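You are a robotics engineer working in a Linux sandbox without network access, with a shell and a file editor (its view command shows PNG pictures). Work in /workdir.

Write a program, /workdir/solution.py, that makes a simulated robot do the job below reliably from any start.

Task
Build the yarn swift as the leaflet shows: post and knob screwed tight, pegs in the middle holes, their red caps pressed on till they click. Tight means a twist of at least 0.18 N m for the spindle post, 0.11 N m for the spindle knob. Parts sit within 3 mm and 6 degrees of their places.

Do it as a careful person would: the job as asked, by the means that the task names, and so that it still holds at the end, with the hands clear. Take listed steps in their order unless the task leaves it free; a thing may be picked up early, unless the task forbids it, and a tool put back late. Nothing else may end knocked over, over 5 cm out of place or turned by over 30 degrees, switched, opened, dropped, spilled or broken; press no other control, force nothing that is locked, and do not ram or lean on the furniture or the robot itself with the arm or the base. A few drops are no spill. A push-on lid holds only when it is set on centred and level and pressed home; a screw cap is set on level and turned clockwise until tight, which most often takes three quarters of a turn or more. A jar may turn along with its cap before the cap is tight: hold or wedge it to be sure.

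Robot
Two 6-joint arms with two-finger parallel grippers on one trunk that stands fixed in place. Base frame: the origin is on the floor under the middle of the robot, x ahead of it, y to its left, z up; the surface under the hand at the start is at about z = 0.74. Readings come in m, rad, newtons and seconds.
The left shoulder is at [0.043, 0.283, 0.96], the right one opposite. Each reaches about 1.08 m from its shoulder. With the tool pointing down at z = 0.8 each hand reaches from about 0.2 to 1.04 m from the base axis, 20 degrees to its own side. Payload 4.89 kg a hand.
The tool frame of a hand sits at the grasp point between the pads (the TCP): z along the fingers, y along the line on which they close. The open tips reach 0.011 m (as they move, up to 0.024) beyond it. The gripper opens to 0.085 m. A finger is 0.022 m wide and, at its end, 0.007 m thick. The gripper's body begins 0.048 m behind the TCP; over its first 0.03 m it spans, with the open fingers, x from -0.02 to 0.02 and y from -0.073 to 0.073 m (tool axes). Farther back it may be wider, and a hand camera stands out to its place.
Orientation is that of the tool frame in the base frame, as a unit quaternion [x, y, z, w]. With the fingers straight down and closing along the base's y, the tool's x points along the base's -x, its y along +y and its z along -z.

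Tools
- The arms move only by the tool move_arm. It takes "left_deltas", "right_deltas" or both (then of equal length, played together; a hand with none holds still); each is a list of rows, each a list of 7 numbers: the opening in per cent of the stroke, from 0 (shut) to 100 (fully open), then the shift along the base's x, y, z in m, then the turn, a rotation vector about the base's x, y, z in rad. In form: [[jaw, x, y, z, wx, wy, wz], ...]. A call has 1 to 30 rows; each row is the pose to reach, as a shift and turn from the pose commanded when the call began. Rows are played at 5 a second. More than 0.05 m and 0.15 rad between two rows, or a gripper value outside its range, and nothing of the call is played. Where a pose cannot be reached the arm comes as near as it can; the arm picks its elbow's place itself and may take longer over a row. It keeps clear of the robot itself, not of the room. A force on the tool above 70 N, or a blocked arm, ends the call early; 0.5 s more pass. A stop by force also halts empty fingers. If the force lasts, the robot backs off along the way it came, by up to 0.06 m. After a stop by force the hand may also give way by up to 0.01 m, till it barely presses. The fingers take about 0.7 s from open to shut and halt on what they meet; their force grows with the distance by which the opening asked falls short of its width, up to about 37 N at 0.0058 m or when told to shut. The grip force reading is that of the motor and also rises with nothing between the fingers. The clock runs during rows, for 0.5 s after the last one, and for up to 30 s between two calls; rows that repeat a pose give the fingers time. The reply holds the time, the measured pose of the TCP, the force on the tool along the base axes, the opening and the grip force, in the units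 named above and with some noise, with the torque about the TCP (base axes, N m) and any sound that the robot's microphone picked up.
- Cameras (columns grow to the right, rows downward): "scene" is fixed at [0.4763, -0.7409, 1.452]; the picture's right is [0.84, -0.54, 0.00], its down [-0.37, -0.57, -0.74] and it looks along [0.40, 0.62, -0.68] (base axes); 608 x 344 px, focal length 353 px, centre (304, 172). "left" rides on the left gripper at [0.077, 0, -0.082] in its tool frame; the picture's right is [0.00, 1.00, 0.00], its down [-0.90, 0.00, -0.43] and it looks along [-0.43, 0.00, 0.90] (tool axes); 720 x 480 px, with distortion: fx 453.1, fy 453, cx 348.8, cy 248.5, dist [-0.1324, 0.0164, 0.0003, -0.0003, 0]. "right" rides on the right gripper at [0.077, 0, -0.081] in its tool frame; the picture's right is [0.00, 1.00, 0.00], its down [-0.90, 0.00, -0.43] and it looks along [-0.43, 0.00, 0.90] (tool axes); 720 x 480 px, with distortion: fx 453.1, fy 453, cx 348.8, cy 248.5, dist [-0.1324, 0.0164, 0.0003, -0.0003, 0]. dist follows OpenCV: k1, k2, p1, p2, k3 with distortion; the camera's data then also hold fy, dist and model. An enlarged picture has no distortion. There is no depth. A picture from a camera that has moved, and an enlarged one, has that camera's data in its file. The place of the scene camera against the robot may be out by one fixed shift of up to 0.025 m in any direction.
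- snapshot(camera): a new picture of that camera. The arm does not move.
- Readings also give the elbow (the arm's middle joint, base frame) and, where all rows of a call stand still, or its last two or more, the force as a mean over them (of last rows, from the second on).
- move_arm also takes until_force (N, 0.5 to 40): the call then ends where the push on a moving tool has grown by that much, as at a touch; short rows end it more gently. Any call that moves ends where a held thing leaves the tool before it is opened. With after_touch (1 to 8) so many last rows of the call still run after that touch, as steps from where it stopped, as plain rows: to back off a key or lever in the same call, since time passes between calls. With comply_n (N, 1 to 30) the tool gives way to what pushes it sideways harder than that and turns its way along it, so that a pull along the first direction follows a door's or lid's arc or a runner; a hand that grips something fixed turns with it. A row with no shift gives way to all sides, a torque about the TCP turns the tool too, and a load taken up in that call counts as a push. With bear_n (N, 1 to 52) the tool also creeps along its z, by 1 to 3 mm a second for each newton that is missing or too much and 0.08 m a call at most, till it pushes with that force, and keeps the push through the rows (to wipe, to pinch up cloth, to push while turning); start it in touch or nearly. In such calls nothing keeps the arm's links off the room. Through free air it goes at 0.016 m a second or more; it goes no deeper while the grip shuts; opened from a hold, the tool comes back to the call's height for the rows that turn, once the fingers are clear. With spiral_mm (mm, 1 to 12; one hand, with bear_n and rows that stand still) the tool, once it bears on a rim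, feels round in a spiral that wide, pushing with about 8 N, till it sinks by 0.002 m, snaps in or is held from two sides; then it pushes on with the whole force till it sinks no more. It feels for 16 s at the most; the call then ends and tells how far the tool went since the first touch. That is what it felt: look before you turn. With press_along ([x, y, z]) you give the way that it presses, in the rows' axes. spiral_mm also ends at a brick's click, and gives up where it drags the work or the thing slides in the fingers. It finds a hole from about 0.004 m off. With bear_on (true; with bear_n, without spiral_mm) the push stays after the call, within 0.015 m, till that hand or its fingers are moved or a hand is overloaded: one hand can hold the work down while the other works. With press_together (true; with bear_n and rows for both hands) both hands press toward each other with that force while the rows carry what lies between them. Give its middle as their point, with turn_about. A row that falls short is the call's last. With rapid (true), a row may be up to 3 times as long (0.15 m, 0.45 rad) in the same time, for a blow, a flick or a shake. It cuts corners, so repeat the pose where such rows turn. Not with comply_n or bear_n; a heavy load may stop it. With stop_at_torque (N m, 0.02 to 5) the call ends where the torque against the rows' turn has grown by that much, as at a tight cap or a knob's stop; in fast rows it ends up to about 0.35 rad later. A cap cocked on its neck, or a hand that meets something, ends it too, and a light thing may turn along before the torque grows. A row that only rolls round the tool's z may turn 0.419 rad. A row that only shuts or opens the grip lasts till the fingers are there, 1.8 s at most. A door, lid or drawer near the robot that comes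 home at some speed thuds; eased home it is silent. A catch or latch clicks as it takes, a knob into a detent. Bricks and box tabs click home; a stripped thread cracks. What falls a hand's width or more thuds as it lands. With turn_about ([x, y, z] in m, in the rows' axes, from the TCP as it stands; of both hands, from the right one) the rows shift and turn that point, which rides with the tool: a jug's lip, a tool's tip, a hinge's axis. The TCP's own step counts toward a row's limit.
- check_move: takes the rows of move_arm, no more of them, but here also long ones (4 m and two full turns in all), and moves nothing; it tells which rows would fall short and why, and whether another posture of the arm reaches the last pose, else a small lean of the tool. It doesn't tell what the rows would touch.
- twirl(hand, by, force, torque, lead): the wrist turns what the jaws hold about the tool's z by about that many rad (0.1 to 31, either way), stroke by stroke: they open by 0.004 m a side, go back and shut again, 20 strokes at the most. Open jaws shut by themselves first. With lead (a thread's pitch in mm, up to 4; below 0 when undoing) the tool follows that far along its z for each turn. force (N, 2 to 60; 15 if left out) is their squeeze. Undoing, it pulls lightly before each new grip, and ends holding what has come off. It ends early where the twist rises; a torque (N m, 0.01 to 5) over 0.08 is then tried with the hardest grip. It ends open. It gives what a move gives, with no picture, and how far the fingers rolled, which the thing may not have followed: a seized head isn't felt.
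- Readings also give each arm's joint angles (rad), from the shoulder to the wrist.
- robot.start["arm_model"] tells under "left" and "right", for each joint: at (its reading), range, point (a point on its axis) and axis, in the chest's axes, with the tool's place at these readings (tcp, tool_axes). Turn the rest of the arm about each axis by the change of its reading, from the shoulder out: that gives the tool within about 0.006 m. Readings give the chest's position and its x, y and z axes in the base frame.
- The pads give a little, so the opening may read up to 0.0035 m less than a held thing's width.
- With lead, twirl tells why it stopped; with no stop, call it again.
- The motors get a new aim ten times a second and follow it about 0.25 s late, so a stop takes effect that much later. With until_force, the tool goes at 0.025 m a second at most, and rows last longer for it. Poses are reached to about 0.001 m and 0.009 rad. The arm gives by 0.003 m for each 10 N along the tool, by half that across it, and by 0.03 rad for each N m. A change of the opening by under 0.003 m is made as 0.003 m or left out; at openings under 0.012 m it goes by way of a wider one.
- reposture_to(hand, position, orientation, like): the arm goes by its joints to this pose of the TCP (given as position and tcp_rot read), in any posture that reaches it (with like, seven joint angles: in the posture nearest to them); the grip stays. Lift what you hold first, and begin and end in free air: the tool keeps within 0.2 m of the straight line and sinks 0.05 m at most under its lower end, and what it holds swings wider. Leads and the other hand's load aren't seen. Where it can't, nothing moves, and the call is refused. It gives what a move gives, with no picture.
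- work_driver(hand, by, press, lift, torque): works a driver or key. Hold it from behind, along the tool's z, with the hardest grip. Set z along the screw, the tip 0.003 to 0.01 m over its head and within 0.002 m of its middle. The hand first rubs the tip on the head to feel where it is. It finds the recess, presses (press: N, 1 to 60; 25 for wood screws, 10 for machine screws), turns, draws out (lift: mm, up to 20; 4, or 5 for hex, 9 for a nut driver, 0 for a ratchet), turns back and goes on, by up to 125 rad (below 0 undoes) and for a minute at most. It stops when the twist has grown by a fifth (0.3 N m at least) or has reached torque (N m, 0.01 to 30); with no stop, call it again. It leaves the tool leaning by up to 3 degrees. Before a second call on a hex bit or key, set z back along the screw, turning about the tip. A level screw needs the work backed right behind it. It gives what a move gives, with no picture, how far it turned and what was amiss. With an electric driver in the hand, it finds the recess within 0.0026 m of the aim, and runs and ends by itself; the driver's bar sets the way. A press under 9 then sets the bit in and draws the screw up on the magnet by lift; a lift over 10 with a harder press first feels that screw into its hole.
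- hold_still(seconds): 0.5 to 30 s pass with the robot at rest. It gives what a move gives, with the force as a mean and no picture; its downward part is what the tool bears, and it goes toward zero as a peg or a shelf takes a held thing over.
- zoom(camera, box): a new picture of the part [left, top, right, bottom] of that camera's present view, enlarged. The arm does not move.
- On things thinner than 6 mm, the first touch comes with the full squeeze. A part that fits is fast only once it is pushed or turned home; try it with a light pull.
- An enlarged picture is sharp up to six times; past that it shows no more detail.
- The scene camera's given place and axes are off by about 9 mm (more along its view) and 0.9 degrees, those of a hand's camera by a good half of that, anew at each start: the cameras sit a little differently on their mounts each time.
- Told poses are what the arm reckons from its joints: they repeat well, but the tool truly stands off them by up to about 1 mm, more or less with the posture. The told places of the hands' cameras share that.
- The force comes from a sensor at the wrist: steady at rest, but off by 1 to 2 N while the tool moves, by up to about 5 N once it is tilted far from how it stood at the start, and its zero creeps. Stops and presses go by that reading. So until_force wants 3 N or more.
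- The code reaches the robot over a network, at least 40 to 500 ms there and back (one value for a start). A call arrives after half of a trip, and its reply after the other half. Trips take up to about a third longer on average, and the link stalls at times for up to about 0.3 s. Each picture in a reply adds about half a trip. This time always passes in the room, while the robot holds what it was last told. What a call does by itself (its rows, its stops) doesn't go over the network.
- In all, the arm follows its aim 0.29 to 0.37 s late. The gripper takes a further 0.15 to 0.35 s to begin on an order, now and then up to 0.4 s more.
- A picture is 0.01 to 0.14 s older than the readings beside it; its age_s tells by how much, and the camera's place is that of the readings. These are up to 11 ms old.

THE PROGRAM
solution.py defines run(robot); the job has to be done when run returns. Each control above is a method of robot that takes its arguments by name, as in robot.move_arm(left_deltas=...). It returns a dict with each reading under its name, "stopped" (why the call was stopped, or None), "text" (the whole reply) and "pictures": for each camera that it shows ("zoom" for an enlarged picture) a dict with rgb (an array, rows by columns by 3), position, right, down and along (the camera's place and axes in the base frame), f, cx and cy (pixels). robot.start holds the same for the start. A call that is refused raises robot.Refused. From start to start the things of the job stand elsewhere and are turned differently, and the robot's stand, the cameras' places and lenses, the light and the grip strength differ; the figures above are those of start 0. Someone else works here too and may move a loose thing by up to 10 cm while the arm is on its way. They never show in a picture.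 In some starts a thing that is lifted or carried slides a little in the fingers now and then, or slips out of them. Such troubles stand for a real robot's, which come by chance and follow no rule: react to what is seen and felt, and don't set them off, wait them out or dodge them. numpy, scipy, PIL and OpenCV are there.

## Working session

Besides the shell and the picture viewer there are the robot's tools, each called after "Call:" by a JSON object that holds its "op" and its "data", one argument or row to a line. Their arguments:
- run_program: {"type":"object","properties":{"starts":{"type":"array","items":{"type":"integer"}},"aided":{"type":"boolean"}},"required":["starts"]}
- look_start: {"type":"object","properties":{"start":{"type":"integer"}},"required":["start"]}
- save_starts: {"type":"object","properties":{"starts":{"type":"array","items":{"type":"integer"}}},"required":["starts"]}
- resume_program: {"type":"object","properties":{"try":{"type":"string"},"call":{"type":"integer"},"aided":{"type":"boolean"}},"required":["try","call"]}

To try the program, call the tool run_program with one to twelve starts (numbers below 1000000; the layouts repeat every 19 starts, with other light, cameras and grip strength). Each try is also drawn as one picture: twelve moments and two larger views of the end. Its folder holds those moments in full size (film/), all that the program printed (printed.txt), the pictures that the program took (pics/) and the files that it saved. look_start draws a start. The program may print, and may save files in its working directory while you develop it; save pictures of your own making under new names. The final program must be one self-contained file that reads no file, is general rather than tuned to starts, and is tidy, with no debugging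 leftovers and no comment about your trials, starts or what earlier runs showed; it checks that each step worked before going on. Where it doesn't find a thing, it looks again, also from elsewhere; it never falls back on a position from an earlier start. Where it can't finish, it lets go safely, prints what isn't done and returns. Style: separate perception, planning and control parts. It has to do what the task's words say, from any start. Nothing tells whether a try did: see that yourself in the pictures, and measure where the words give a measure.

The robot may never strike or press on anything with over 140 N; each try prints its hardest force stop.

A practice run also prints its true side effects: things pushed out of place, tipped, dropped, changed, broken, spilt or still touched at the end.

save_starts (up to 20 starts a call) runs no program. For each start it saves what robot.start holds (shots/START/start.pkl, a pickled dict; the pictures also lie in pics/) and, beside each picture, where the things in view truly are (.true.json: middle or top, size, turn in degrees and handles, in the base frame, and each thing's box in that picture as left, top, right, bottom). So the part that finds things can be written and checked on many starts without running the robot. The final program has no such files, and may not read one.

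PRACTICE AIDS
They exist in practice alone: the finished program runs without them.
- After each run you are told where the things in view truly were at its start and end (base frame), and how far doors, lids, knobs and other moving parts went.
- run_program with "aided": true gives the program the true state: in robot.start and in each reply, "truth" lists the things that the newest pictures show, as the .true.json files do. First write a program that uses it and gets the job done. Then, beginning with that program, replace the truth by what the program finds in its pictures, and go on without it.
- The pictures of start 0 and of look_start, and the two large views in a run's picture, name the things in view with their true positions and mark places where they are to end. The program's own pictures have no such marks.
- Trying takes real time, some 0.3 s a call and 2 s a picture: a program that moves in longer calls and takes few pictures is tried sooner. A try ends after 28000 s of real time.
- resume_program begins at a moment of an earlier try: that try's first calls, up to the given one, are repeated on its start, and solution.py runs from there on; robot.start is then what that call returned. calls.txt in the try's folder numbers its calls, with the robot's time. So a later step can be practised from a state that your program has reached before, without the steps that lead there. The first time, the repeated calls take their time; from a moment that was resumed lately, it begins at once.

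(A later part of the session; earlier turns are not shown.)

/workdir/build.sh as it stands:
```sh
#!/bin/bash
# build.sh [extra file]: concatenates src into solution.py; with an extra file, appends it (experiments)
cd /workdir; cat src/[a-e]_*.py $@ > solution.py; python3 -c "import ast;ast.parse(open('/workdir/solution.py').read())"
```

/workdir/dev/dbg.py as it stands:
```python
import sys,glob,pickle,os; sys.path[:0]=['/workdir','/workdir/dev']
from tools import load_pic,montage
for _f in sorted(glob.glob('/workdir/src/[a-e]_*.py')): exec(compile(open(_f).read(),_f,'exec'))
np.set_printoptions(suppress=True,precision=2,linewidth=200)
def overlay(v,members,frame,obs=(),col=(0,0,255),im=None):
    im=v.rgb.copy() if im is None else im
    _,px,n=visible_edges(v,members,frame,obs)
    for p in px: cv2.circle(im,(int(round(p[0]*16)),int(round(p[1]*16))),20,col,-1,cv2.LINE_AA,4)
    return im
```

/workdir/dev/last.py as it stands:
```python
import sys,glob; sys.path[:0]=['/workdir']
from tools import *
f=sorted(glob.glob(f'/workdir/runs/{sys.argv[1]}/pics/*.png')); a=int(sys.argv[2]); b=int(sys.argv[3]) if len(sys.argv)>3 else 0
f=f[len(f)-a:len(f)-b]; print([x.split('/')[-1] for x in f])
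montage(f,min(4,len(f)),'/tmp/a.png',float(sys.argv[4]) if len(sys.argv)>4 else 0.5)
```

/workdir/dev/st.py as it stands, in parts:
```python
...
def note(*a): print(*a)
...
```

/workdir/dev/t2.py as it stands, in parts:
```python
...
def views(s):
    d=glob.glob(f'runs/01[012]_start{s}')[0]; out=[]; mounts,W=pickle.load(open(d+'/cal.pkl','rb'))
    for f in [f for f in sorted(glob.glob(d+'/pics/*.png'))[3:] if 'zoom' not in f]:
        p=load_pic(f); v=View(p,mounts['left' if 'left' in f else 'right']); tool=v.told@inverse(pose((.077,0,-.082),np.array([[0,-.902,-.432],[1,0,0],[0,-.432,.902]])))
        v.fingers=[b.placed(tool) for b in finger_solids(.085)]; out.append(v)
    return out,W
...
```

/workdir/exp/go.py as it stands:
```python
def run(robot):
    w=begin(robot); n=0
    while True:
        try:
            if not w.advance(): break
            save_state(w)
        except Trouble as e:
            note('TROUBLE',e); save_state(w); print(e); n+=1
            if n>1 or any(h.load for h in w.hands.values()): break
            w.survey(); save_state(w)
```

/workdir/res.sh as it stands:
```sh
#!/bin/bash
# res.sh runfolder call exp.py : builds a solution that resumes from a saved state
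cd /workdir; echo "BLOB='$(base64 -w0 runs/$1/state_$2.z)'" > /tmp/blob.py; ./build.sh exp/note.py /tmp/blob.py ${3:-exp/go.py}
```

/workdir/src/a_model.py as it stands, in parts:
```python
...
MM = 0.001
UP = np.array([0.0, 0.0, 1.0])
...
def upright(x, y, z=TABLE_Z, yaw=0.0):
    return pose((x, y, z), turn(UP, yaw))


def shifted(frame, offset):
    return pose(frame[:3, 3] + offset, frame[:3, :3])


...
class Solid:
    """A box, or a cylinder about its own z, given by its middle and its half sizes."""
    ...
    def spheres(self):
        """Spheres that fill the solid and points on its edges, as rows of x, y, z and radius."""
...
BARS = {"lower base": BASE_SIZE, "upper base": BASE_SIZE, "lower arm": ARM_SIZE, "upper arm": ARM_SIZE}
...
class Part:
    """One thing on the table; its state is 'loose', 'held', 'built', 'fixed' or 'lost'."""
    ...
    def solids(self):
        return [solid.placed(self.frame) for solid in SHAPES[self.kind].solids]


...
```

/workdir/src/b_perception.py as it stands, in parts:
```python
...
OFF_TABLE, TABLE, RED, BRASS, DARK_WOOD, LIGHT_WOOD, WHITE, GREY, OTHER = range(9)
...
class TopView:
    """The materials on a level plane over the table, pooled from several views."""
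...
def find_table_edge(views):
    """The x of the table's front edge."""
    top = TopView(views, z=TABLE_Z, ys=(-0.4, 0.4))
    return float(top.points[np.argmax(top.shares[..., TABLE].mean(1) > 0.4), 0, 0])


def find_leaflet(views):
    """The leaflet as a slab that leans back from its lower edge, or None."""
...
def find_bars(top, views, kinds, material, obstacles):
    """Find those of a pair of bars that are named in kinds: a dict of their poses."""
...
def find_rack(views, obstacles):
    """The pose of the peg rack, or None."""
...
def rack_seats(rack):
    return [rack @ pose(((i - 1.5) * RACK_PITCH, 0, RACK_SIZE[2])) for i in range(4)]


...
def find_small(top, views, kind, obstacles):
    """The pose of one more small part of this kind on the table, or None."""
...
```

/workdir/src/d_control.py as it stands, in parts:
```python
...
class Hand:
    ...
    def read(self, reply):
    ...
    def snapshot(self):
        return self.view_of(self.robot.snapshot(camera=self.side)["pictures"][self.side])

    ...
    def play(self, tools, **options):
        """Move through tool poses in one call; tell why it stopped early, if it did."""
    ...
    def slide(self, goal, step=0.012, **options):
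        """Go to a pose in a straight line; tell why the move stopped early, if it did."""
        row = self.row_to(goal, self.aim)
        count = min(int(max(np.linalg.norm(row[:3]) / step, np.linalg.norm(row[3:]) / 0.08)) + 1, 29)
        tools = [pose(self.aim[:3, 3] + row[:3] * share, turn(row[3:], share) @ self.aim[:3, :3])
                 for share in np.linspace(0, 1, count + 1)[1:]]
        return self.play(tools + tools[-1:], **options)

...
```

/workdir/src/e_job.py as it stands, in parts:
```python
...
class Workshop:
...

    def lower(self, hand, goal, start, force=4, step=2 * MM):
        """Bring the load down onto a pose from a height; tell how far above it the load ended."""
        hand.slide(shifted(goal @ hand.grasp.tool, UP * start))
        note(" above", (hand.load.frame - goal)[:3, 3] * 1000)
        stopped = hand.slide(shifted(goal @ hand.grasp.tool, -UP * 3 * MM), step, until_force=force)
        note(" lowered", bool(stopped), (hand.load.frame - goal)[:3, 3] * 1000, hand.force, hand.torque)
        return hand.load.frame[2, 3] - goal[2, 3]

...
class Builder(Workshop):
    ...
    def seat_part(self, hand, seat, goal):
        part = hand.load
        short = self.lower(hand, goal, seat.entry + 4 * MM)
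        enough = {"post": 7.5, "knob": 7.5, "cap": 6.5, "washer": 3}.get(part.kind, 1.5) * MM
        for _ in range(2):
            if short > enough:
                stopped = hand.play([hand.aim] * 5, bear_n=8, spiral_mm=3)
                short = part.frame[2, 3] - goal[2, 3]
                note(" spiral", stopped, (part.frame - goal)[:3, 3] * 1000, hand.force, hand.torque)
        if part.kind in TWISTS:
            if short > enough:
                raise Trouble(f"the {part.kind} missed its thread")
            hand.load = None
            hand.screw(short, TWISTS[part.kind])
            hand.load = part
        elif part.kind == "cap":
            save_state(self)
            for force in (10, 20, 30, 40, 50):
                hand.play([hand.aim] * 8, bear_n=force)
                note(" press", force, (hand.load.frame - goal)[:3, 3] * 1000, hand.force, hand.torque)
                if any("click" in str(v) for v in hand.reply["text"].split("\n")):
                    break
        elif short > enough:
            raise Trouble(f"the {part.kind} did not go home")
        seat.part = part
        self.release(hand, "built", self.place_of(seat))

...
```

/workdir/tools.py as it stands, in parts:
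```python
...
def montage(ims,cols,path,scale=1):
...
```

```bash
cd /workdir
python3 - <<'EOF'
s=open('src/e_job.py').read()
s=s.replace("def lower(self, hand, goal, start, force=4, step=2 * MM):","def lower(self, hand, goal, start, force=4, step=2 * MM, beyond=3 * MM):").replace("-UP * 3 * MM), step, until_force=force)","-UP * beyond), step, until_force=force)")
s=s.replace("short = self.lower(hand, goal, seat.entry + 4 * MM)","short = self.lower(hand, goal, seat.entry + 4 * MM, beyond={'peg': -0.7 * MM, 'cap': -3 * MM}.get(part.kind, 3 * MM))")
s=s.replace('''            for force in (10, 20, 30, 40, 50):
                hand.play([hand.aim] * 8, bear_n=force)
                note(" press", force, (hand.load.frame - goal)[:3, 3] * 1000, hand.force, hand.torque)
                if any("click" in str(v) for v in hand.reply["text"].split("\\n")):
                    break
''','''            level = goal @ hand.grasp.tool
            for depth in np.arange(0, 0.03, 2 * MM):
                hand.slide(shifted(level, -UP * depth))
                note(" press", depth * 1000, (hand.load.frame - goal)[:3, 3] * 1000, hand.force, hand.torque, hand.width * 1000)
                if "click" in (hand.reply.get("heard") or "") or hand.force[2] > 45:
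                    break
            self.robot.zoom(camera='scene',box=[100,110,300,260]); self.robot.snapshot(camera=hand.side)
            hand.slide(level, 1.5 * MM)
            note(" eased", (hand.load.frame - goal)[:3, 3] * 1000, hand.force, hand.torque, hand.width * 1000)
''')
open('src/e_job.py','w').write(s)
EOF
./res.sh 025_start0 402
```

```text
(no output)
```

Call:
{"op": "resume_program", "data": {
  "try": "025_start0",
  "call": 402,
  "aided": true
}}

```text
start 0: the program ran to its end; ended at 1302 s after 209 calls; force stops 0; side effects: sw tip0 on the floor; picture: runs/028_start0/film.png
truly, at the start (base frame, m): 
truly, at the end (base frame, m): studded foot bar middle [0.712, -0.101, 0.756], turned 49.0 degrees; cross foot bar middle [0.712, -0.101, 0.751], turned 140.0 degrees; swift arm middle [0.712, -0.101, 0.824], turned -131.0 degrees; swift arm middle [0.712, -0.101, 0.824], turned -42.0 degrees; brass washer middle [0.712, -0.101, 0.834], turned -117.0 degrees; yarn peg middle [0.804, 0.004, 0.866], turned -73.0 degrees; yarn peg middle [0.607, -0.008, 0.865], turned -70.0 degrees; yarn peg middle [0.619, -0.207, 0.866], turned -97.0 degrees; yarn peg middle [0.817, -0.193, 0.867], turned -83.0 degrees; spindle post middle [0.712, -0.101, 0.804], turned 129.0 degrees; spindle knob middle [0.712, -0.101, 0.849], turned 47.0 degrees; peg cap middle [0.678, -0.08, 0.011], turned -88.0 degrees; peg cap middle [0.619, -0.207, 0.918], turned 141.0 degrees; peg cap middle [0.816, -0.193, 0.919], turned -148.0 degrees; peg cap middle [0.804, 0.004, 0.918], turned 123.0 degrees; leaflet middle [1.163, 0.086, 0.873], turned -81.0 degrees
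```

```bash
cd /workdir && cat runs/028_start0/log.txt | cut -c1-200 | sed -n '50,200p' | grep -v firm
```

```text
465 swift False [0.87 1.13 0.  ] 0.002 0.743 70
465 swift True [-0.64 -0.94  0.  ] 0.003 0.876 202
466 seat peg [-0.23  0.06  1.14] 1.0 66
468  above [ 0.03  0.08 21.06]
469  lowered False [0.03 0.08 0.76] [-0.6  0.8  0.3] [-0.13 -0.04  0.03]
471 STATE
471 pick cap left 0.0 0.333 [0.69 0.06 0.74] [-0.33  0.81  1.44  0.    0.   -0.07]
475 inspect cap [ 1.15 -1.59  0.  ] 1.0 81
477  down None [ 0.21  0.23 -0.01]
478  closed 23.0 [-0.2  0.  -0.6]
480 in hand cap [  0.25  -0.97  -1.33  -0.66 -47.86  -0.03] 0.925 40
482 in hand cap [-2.08  0.19  3.35  0.44 19.59 -0.02] 0.936 47
483 swift False [-0.75 -2.22  0.  ] -0.006 0.891 101
483 swift True [0.09 0.35 0.  ] -0.009 0.78 459
484 seat cap [0.27 0.08 0.18] 0.878 188
486  above [-0.03  0.79 11.51]
487  lowered False [-0.03  0.49  3.41] [-0.3 -0.5 -0.1] [ 0.04 -0.05  0.01]
487 STATE
488  press 0.0 [-0.13  0.49  0.11] [ 0.  -0.2 -0.1] [0.   0.   0.02] 23.0
489  press 2.0 [-0.03  0.49 -1.59] [-0.3 -0.6  0.2] [ 0.06 -0.04  0.03] 23.0
490  press 4.0 [-0.03  0.59 -3.59] [-0.4 -0.2  1.2] [ 0.01 -0.05  0.03] 23.0
491  press 6.0 [ 0.03  0.18 -4.68] [-0.6 -0.1  3.1] [ 0.01 -0.05  0.03] 23.0
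492  press 8.0 [ 0.13  0.38 -5.78] [-1.   0.1  4.7] [ 0.01 -0.07  0.03] 23.0
493  press 10.0 [ 0.48  0.1  -6.27] [-1.2  0.3  7.6] [ 0.   -0.07  0.03] 23.0
494  press 12.0 [ 0.48  0.3  -7.07] [-1.3  0.3 10.3] [ 0.02 -0.07  0.03] 23.0
495  press 14.0 [ 1.12 -0.17 -7.76] [-1.7  0.6 12.7] [-0.04 -0.09  0.03] 22.7
496  press 16.0 [ 0.82 -0.47 -8.96] [-1.7  0.4 13.9] [-0.04 -0.06  0.02] 22.7
497  press 18.0 [  0.72  -0.37 -10.66] [-1.6  0.4 14.6] [-0.05 -0.06  0.02] 22.7
498  press 20.0 [  0.38  -0.48 -11.66] [-2.   0.5 16.5] [-0.08 -0.1   0.02] 22.7
499  press 22.0 [  0.87   0.03 -14.06] [-1.3  1.1 15.7] [ 0.   -0.13  0.03] 22.7
500  press 24.0 [  0.81  -0.26 -14.96] [-1.5  1.  17.8] [-0.01 -0.08  0.03] 22.7
501  press 26.0 [  0.91  -0.16 -15.26] [-2.8  1.8 21.3] [ 0.05 -0.03  0.03] 22.7
502  press 28.0 [  1.16   0.16 -15.86] [-2.7  1.7 24.9] [ 0.08 -0.01  0.03] 22.7
505  eased [-0.13  0.19 -0.19] [-0.1 -0.3 -0.6] [ 0.01 -0.04  0.  ] 22.7
506   EXTRA {'heard': 'thud, thud, thud'}
507 STATE
507 pick cap right 0.0 0.406 [ 0.79 -0.26  0.74] [ 0.04  0.84  1.37  0.    0.   -0.49]
510 inspect cap [0.29 0.64 0.  ] 0.9 80
512  down None [-0.71  0.05 -0.21]
513  closed 23.0 [-0.8  0.4  0.5]
515 in hand cap [ -0.02  -0.64  -0.92  -0.87 -55.1   -0.06] 0.897 39
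517 in hand cap [  0.28   0.47  -0.88   0.47 -51.32   0.01] 0.897 39
518 swift False [0.88 0.63 0.  ] 0.017 0.585 82
518 swift True [-0.18  1.88  0.  ] -0.015 0.772 482
519 seat cap [-0.1   0.35  0.06] 0.81 184
521  above [ 0.01  0.02 11.84]
522  lowered False [ 0.31 -0.18  3.14] [-0.3  0.5  0.6] [-0.06  0.01 -0.02]
522 STATE
523  press 0.0 [ 0.11 -0.08  0.14] [-0.5  0.1  0.7] [-0.02 -0.03 -0.01] 23.0
524  press 2.0 [ 0.11  0.02 -1.56] [-0.4  0.   0.7] [-0.02  0.    0.  ] 23.0
525  press 4.0 [ 0.41 -0.18 -3.66] [-0.6  0.3  0.5] [-0.06 -0.05  0.01] 23.0
526  press 6.0 [ 0.31 -0.18 -5.36] [-0.5  0.2  0.8] [-0.04 -0.02  0.01] 23.0
527  press 8.0 [ 0.31 -0.08 -7.46] [-0.1  0.   2.3] [0.   0.02 0.02] 23.0
528  press 10.0 [ 0.21 -0.18 -8.56] [0.  0.  3.8] [-0.02  0.03  0.02] 23.0
529  press 12.0 [ 0.47 -0.08 -9.36] [ 0.  -0.2  5.4] [-0.01  0.03  0.  ] 23.0
530  press 14.0 [ 0.52  0.23 -9.86] [ 0.  -0.2  8.2] [-0.03  0.01 -0.01] 23.0
531  press 16.0 [  1.02   0.33 -10.46] [ 0.3 -0.5 10.9] [ 0.01  0.05 -0.01] 23.0
532  press 18.0 [  0.57   0.33 -10.76] [ 0.6 -0.6 13.7] [-0.02  0.02 -0.02] 23.0
533   EXTRA {'heard': 'snap'}
533  press 20.0 [  1.03  -0.02 -11.96] [ 0.8  0.  16.1] [-0.05  0.04  0.  ] 23.0
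534  press 22.0 [  1.58   0.23 -12.36] [ 1.2 -0.4 17. ] [-0.09  0.06  0.  ] 23.0
535  press 24.0 [  1.48  -0.07 -13.66] [ 1.6 -0.3 19.1] [-0.09  0.05  0.  ] 23.0
536  press 26.0 [  1.58  -0.52 -15.66] [ 1.5 -0.3 18.9] [-0.02  0.06 -0.01] 23.0
537  press 28.0 [  1.98  -0.07 -18.16] [ 1.3 -0.5 18.4] [-0.02  0.05 -0.03] 23.0
540  eased [ 0.31 -0.18 -0.06] [-0.4 -0.6  0. ] [ 0.06 -0.03 -0.04] 23.0
542 STATE
542 pick cap right 0.0 0.587 [ 0.72 -0.23  0.74] [ 0.08  0.74  1.58  0.    0.   -1.49]
544 inspect cap [0.07 0.28 0.  ] 0.951 82
546  down None [-0.47  0.58  0.19]
547  closed 23.0 [-0.4  0.6  0.4]
549 in hand cap [ -0.13  -0.18  -1.11  -0.46 -60.52  -0.03] 0.897 39
552 in hand cap [ -0.16   0.35  -1.54   0.06 -47.25   0.01] 0.919 37
553 swift False [-0.71  0.5   0.  ] -0.011 0.636 280
553 swift True [-0.19 -0.53  0.  ] -0.001 0.706 776
554 seat cap [-0.54  0.04 -0.1 ] 0.859 184
556  above [-0.04  0.67 12.07]
557  lowered False [0.36 0.37 3.17] [-0.9  0.2  0.5] [-0.05 -0.09  0.03]
557 STATE
558  press 0.0 [0.26 0.17 0.27] [-0.4  0.6  1. ] [-0.11 -0.02  0.03] 23.0
559  press 2.0 [ 0.16  0.27 -1.83] [-0.3  0.5  1.5] [-0.09 -0.01  0.04] 23.0
560  press 4.0 [ 0.16  0.17 -4.03] [0.1 0.3 1.4] [-0.07  0.06  0.01] 23.0
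561  press 6.0 [ 0.06  0.27 -5.93] [-0.1  0.3  1.4] [-0.07  0.02  0.01] 23.0
562  press 8.0 [ 0.36  0.12 -7.13] [0.4 0.2 3.2] [-0.06  0.09  0.  ] 23.0
563  press 10.0 [ 0.41  0.37 -8.03] [0.  0.3 6.1] [-0.08  0.02  0.01] 23.0
564  press 12.0 [ 0.41 -0.43 -8.93] [ 0.  -0.3  8.4] [-0.02  0.04  0.  ] 23.0
565  press 14.0 [ 0.36  0.33 -9.23] [-0.3  0.  10.9] [-0.08  0.05  0.01] 23.0
566   EXTRA {'heard': 'snap'}
566  press 16.0 [  0.91   0.58 -10.54] [-0.3 -0.2 13.3] [ 0.02  0.03 -0.01] 23.0
567  press 18.0 [  0.61   0.38 -10.84] [-0.6 -0.7 15.3] [ 0.04  0.01 -0.02] 23.0
568  press 20.0 [  1.21   0.18 -12.14] [-1.5 -0.9 18.6] [-0.01 -0.01  0.  ] 23.0
569  press 22.0 [  0.86   0.18 -14.53] [-1.5 -0.8 18.4] [0.02 0.04 0.02] 23.0
570  press 24.0 [  0.86   0.68 -16.03] [-1.4 -1.2 18.7] [-0.01  0.04  0.02] 23.0
571  press 26.0 [  1.06   0.03 -18.44] [-1.3 -1.4 19.4] [-0.03  0.1   0.02] 23.0
572  press 28.0 [  0.82   0.63 -20.34] [-1.2 -1.4 19.3] [-0.03  0.07  0.02] 23.0
575  eased [ 0.16  0.02 -0.53] [ 0.1  0.5 -0.3] [-0.08  0.06 -0.04] 22.7
577 STATE
577 pick cap right 0.3 1.304 [ 0.95 -0.14  0.74] [ 0.16  1.27  0.54  0.15  0.02 -0.1 ]
579 inspect cap [0.25 0.72 0.  ] 0.94 83
581  down None [ 0.25  0.62 -0.29]
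582  closed 22.7 [-1.1 -0.2  0.7]
584 in hand cap [  0.24   0.06   0.15  -0.82 -23.88   0.1 ] 0.976 42
586 in hand cap [ -0.62  -0.34   0.57   0.07 -42.8   -0.01] 1.0 43
587 swift False [1.26 2.95 0.  ] -0.014 0.658 38
587 swift True [-1.94 -3.08  0.  ] -0.008 0.837 337
588 seat cap [-0.23  0.14  0.05] 0.912 147
590  above [-0.01  0.06 11.87]
591  lowered False [-0.11  0.16  2.67] [-0.4  0.   1.1] [-0.03  0.01 -0.02]
591 STATE
592  press 0.0 [ 0.34  0.17 -0.13] [-0.5 -0.1  0.8] [ 0.02 -0.03  0.01] 22.7
593  press 2.0 [-0.16 -0.03 -1.63] [-0.1  0.   1. ] [0.   0.03 0.  ] 22.7
594  press 4.0 [ 0.24 -0.13 -3.73] [-0.3 -0.2  1. ] [ 0.04 -0.01 -0.01] 22.7
595  press 6.0 [ 0.14 -0.03 -5.43] [-0.3 -0.3  0.7] [ 0.04 -0.01 -0.01] 22.7
596  press 8.0 [ 0.24  0.17 -7.93] [0.1 0.4 1.1] [-0.02  0.03 -0.01] 22.7
597  press 10.0 [-0.06  0.17 -9.33] [0.  0.6 2.8] [-0.04 -0.01 -0.01] 22.7
598  press 12.0 [ 0.3   0.28 -9.93] [0.2 0.6 5.4] [-0.03  0.02 -0.01] 22.7
599  press 14.0 [  0.4    0.38 -10.53] [0.3 0.7 7.2] [-0.05  0.03  0.  ] 22.7
600  press 16.0 [  0.75   0.39 -10.93] [-0.1  0.7  9.6] [-0.04 -0.03 -0.02] 22.7
601  press 18.0 [  0.81  -0.   -11.43] [ 0.4  1.  12.3] [-0.02  0.   -0.01] 22.7
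602  press 20.0 [  0.97   0.61 -11.83] [ 0.2  1.  14.7] [ 0.02 -0.05 -0.01] 22.7
603   EXTRA {'heard': 'snap'}
603  press 22.0 [  0.97   0.51 -12.63] [ 0.4  1.5 16.2] [-0.08 -0.01 -0.03] 22.7
604  press 24.0 [  1.11   0.97 -13.12] [ 0.8  1.8 19.3] [-0.05 -0.04 -0.02] 22.7
605  press 26.0 [  1.26   0.84 -14.42] [ 0.8  1.7 19.8] [ 0.03 -0.07  0.  ] 22.7
606  press 28.0 [  1.57   1.38 -15.82] [ 0.8  1.1 19.8] [ 0.08 -0.09  0.01] 22.7
609  eased [ 0.69  0.26 -0.03] [-0.8 -0.6  0.1] [ 0.04 -0.07 -0.03] 22.7
611 STATE
```

View /workdir/runs/028_start0/film.png

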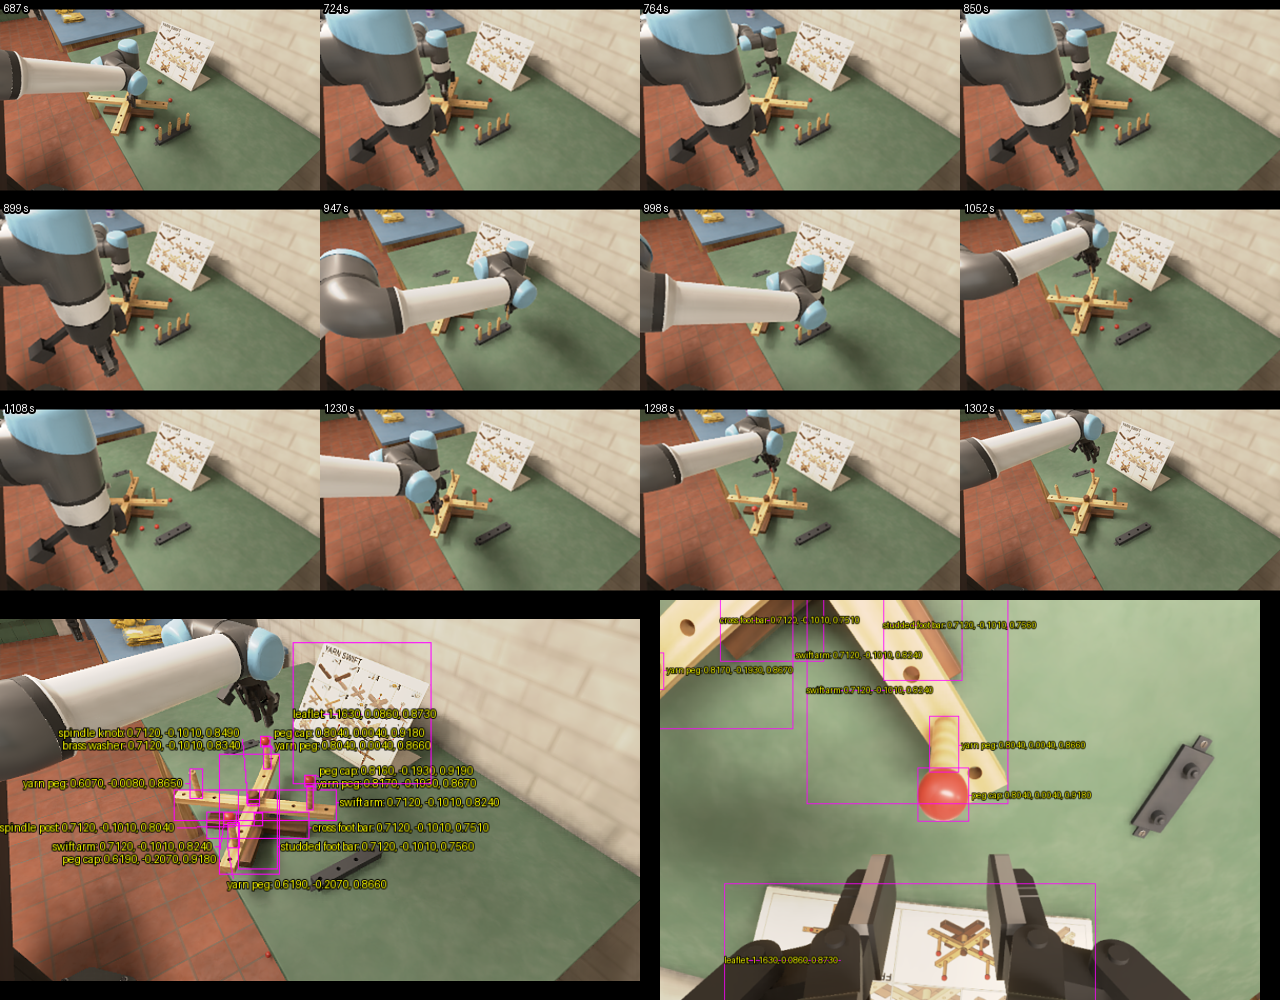

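```bash
cd /workdir && ls runs/028_start0/pics/*.png | tail -30 | sed 's/.*\///' | tr '\n' ' '; python3 dev/last.py 028_start0 28 12 0.48
```

```text
525_right.png 526_zoom.png 536_zoom.png 541_zoom.png 543_zoom.png 544_left.png 545_zoom.png 565_zoom.png 566_left.png 572_zoom.png 577_zoom.png 579_zoom.png 580_right.png 581_zoom.png 601_zoom.png 602_right.png 607_zoom.png 612_zoom.png 615_zoom.png 616_right.png 617_zoom.png 637_zoom.png 638_right.png 643_zoom.png 648_zoom.png 650_zoom.png 651_right.png 652_zoom.png 671_zoom.png 672_right.png ['536_zoom.png', '541_zoom.png', '543_zoom.png', '544_left.png', '545_zoom.png', '565_zoom.png', '566_left.png', '572_zoom.png', '577_zoom.png', '579_zoom.png', '580_right.png', '581_zoom.png', '601_zoom.png', '602_right.png', '607_zoom.png', '612_zoom.png']
```

View /tmp/a.png

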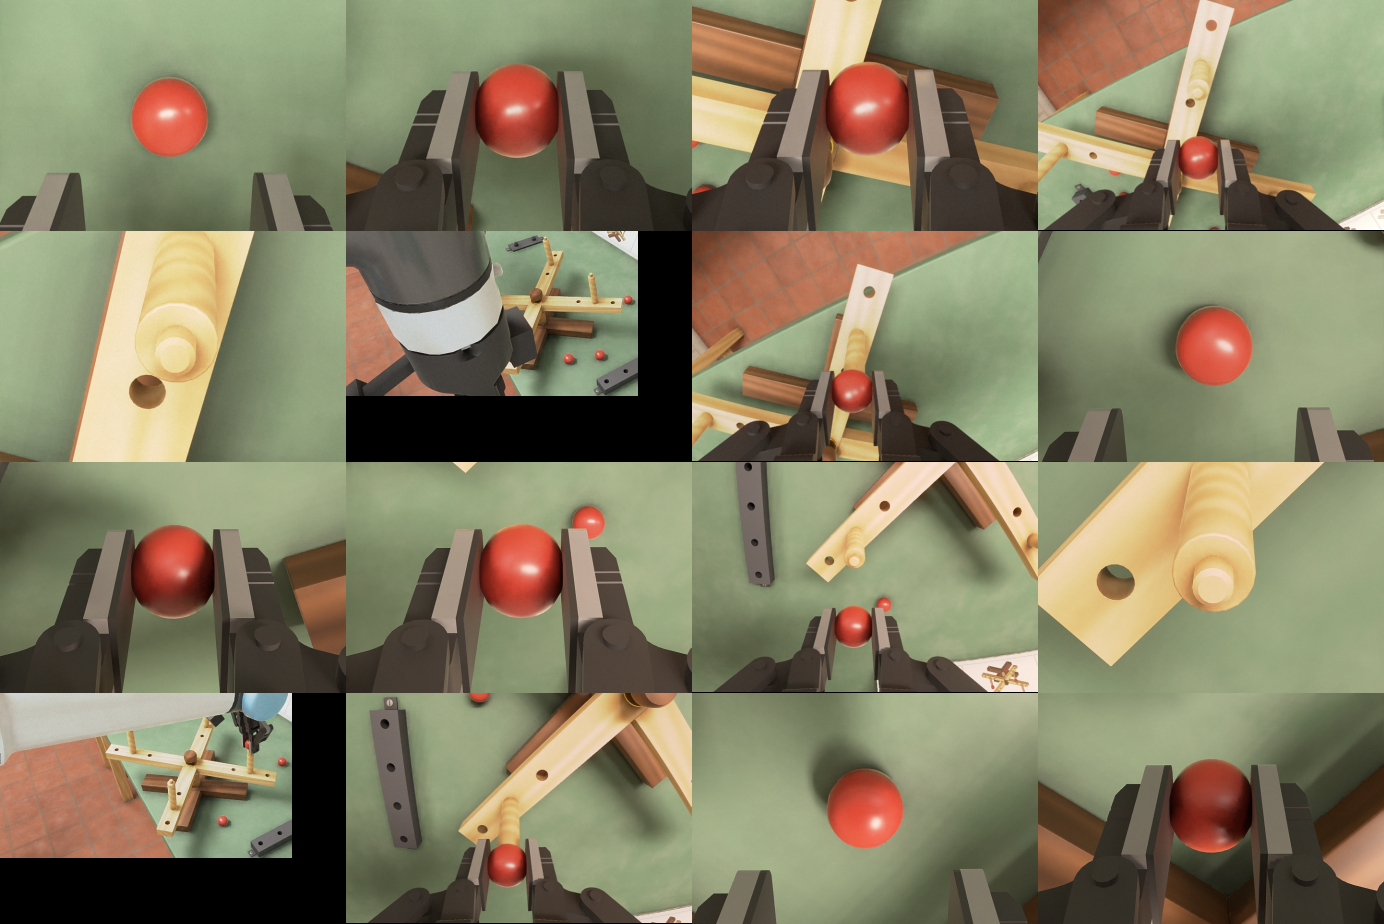

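```bash
cd /workdir
cat dev/t2.py; ls dev; ls runs | head -40 | tr '\n' ' '
```

```text
from dbg import *
import time
def views(s):
    d=glob.glob(f'runs/01[012]_start{s}')[0]; out=[]; mounts,W=pickle.load(open(d+'/cal.pkl','rb'))
    for f in [f for f in sorted(glob.glob(d+'/pics/*.png'))[3:] if 'zoom' not in f]:
        p=load_pic(f); v=View(p,mounts['left' if 'left' in f else 'right']); tool=v.told@inverse(pose((.077,0,-.082),np.array([[0,-.902,-.432],[1,0,0],[0,-.432,.902]])))
        v.fingers=[b.placed(tool) for b in finger_solids(.085)]; out.append(v)
    return out,W
def work(s):
    t=time.time(); V,W=views(s); edge=find_table_edge(V); leaf=find_leaflet(V)
    obs=[leaf]; hold=upright(*((W[0]+W[1])/2)[:2,3]); parts=[Part('washer',w) for w in W]+[Part('holder',hold)]
    obs+=[x for p in parts for x in p.solids()]
    rack=find_rack(V,obs); parts+=[Part('rack',rack)]+[Part('peg',f) for f in rack_seats(rack)]
    obs=[leaf]+[x for p in parts for x in p.solids()]
    top=TopView(V,obs); sup=[]
    for kinds,m in ((BARS[:2],[DARK_WOOD]),(BARS[2:],[LIGHT_WOOD,WHITE])):
        for k,f in find_bars(top,V,kinds,m,obs).items(): parts.append(Part(k,f)); sup.append(round(notch_evidence(V,k,f,obs),2))
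    for k in ['cap']*4+['knob','spacer','post']:
        f=find_small(top,V,k,obs)
        if f is None: print(s,'MISSING',k)
        else: parts.append(Part(k,f))
    ss=[round(fit_shape(V,alone(p.kind),p.frame,ON_TABLE,obs).support,2) for p in parts[-7:]]
    print(s,round(edge,3),rack[:2,3].round(3).tolist(),round(yaw_of(rack),2),[float(x) for x in sup],ss,round(time.time()-t,1),flush=True)
    xs=np.arange(1.3,0.5,-0.0035); ys=np.arange(0.85,-0.75,-0.0035); X,Y=np.meshgrid(xs,ys,indexing='ij'); G=np.stack([X,Y,np.full_like(X,.755)],-1)
    best=np.full(X.shape,9.); out=np.zeros(X.shape+(3,),np.uint8)
    for v in V:
        uv=v.project(G).astype(np.float32); d=np.where(v.sees(G,(),0,.006),np.linalg.norm(G-v.eye,axis=-1),9); im=cv2.remap(v.rgb,uv[...,0],uv[...,1],cv2.INTER_LINEAR); out[d<best]=im[d<best]; best=np.minimum(best,d)
    for p in parts+[None]:
        for so in (p.solids() if p else [leaf]):
            L=G.copy(); L[...,2]=so.frame[2,3] if p else .745; m=(so.distance(L)<0.002).astype(np.uint8)
            cs,_=cv2.findContours(m,cv2.RETR_EXTERNAL,cv2.CHAIN_APPROX_NONE); cv2.drawContours(out,cs,-1,(255,0,255) if p and (p.kind.startswith('lower') or p.kind in('knob',)) else (0,255,255) if p and p.kind=='spacer' else (0,0,255),1)
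    cv2.putText(out,str(s),(5,20),0,0.7,(255,255,0),2)
    return out
if __name__=='__main__':
    from multiprocessing import Pool
    cv2.setNumThreads(1)
    with Pool(2) as P: ims=P.map(work,range(19))
    montage(ims,4,'/tmp/a.png')
cal.pkl
cal0.py
col.py
core0.py
dbg.py
dims.py
dims2.py
last.py
meas.py
mos.py
st.py
t1.py
t2.py
t3.py
t4.py
001_start0 003_start0 004_start0 005_start0 006_start0 006_start1 006_start10 006_start4 007_start0 008_start0 008_start1 008_start2 008_start3 008_start4 008_start5 008_start6 008_start7 008_start8 008_start9 009_start10 009_start11 009_start12 009_start13 009_start14 009_start15 009_start16 009_start17 009_start18 010_start0 010_start2 011_start1 011_start10 011_start3 011_start4 011_start5 011_start6 011_start7 011_start8 011_start9 012_start11 
```

```bash
cd /workdir && cat > dev/t5.py <<'EOF'
# detect all layouts from the saved survey pictures -> dev/layouts.pkl
from dbg import *
from t2 import views
def work(s):
    V,W=views(s); edge=find_table_edge(V); leaf=find_leaflet(V)
    hold=upright(*((W[0]+W[1])/2)[:2,3]); parts=[Part('washer',w) for w in W]+[Part('holder',hold)]
    obs=[leaf]+[x for p in parts for x in p.solids()]
    rack=find_rack(V,obs); parts+=[Part('rack',rack)]+[Part('peg',f) for f in rack_seats(rack)]
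    obs=[leaf]+[x for p in parts for x in p.solids()]
    top=TopView(V,obs)
    for kinds,m in ((list(BARS)[:2],[DARK_WOOD]),(list(BARS)[2:],[LIGHT_WOOD,WHITE])):
        for k,f in find_bars(top,V,kinds,m,obs).items(): parts.append(Part(k,f))
    for k in ['cap']*4+['knob','spacer','post']:
        f=find_small(top,V,k,obs)
        if f is None: print(s,'MISSING',k)
        else: parts.append(Part(k,f))
    return dict(edge=edge,leaf=(leaf.frame,leaf.half),parts=[(p.kind,p.frame) for p in parts])
if __name__=='__main__':
    from multiprocessing import Pool
    cv2.setNumThreads(1)
    with Pool(2) as P: L=P.map(work,range(19))
    pickle.dump(L,open('/workdir/dev/layouts.pkl','wb')); print([len(l['parts']) for l in L],[round(l['edge'],3) for l in L])
EOF
cat > dev/draw.py <<'EOF'
import numpy as np,cv2
COL={'lower base':(120,40,20),'upper base':(170,90,60),'lower arm':(230,170,40),'upper arm':(240,220,130),'post':(0,120,255),'washer':(200,200,0),'spacer':(255,255,255),'knob':(60,0,60),'peg':(250,160,160),'cap':(255,0,0),'rack':(70,70,70),'holder':(70,70,70)}
def draw(parts,leaf,edge,title,S=230):
    H,W=int(0.85*S),int(1.6*S); im=np.full((H,W,3),(120,170,120),np.uint8)
    P=lambda p:(int((0.85-p[1])*S*16),int((1.35-p[0])*S*16))
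    im[int((1.35-edge)*S):]=(150,150,150)
    for y in (.42,-.42): cv2.circle(im,P((.06,y)),int(.92*S*16),(90,130,200),1,cv2.LINE_AA,4)
    def poly(s,c):
        pts=s.spheres()[:,:3]; cv2.fillConvexPoly(im,cv2.convexHull(np.array([P(p) for p in pts],np.int32)),c,cv2.LINE_AA,4)
    c=leaf.frame[:3,3]; a=leaf.frame[:3,1]*leaf.half[1]; b=c-leaf.frame[:3,0]*leaf.half[0]-leaf.frame[:3,2]*0.085
    cv2.line(im,P(b-a),P(b+a),(255,255,255),2,cv2.LINE_AA,4)
    for p in sorted(parts,key=lambda p:p.frame[2,3] if p.frame is not None else 0):
        if p.frame is not None:
            for s in p.solids(): poly(s,COL[p.kind])
    cv2.putText(im,title,(3,14),0,0.5,(0,0,0),1); im[:,0]=0; im[0]=0
    return im
EOF
cd /workdir && time python3 dev/t5.py && cat > /tmp/t.py <<'EOF'
exec(open('/workdir/dev/dbg.py').read())
from draw import draw
L=pickle.load(open('/workdir/dev/layouts.pkl','rb'))
montage([draw([Part(k,f) for k,f in l['parts']],Solid(*l['leaf']),l['edge'],str(i)) for i,l in enumerate(L)],4,'/tmp/a.png')
EOF
python3 /tmp/t.py
```

```text
[19, 19, 19, 19, 19, 19, 19, 19, 19, 19, 19, 19, 19, 19, 19, 19, 19, 19, 19] [0.59, 0.59, 0.593, 0.59, 0.59, 0.59, 0.59, 0.59, 0.59, 0.59, 0.59, 0.59, 0.59, 0.59, 0.59, 0.59, 0.59, 0.638, 0.59]
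real	2m25.528s
user	4m30.626s
sys	0m4.219s
```

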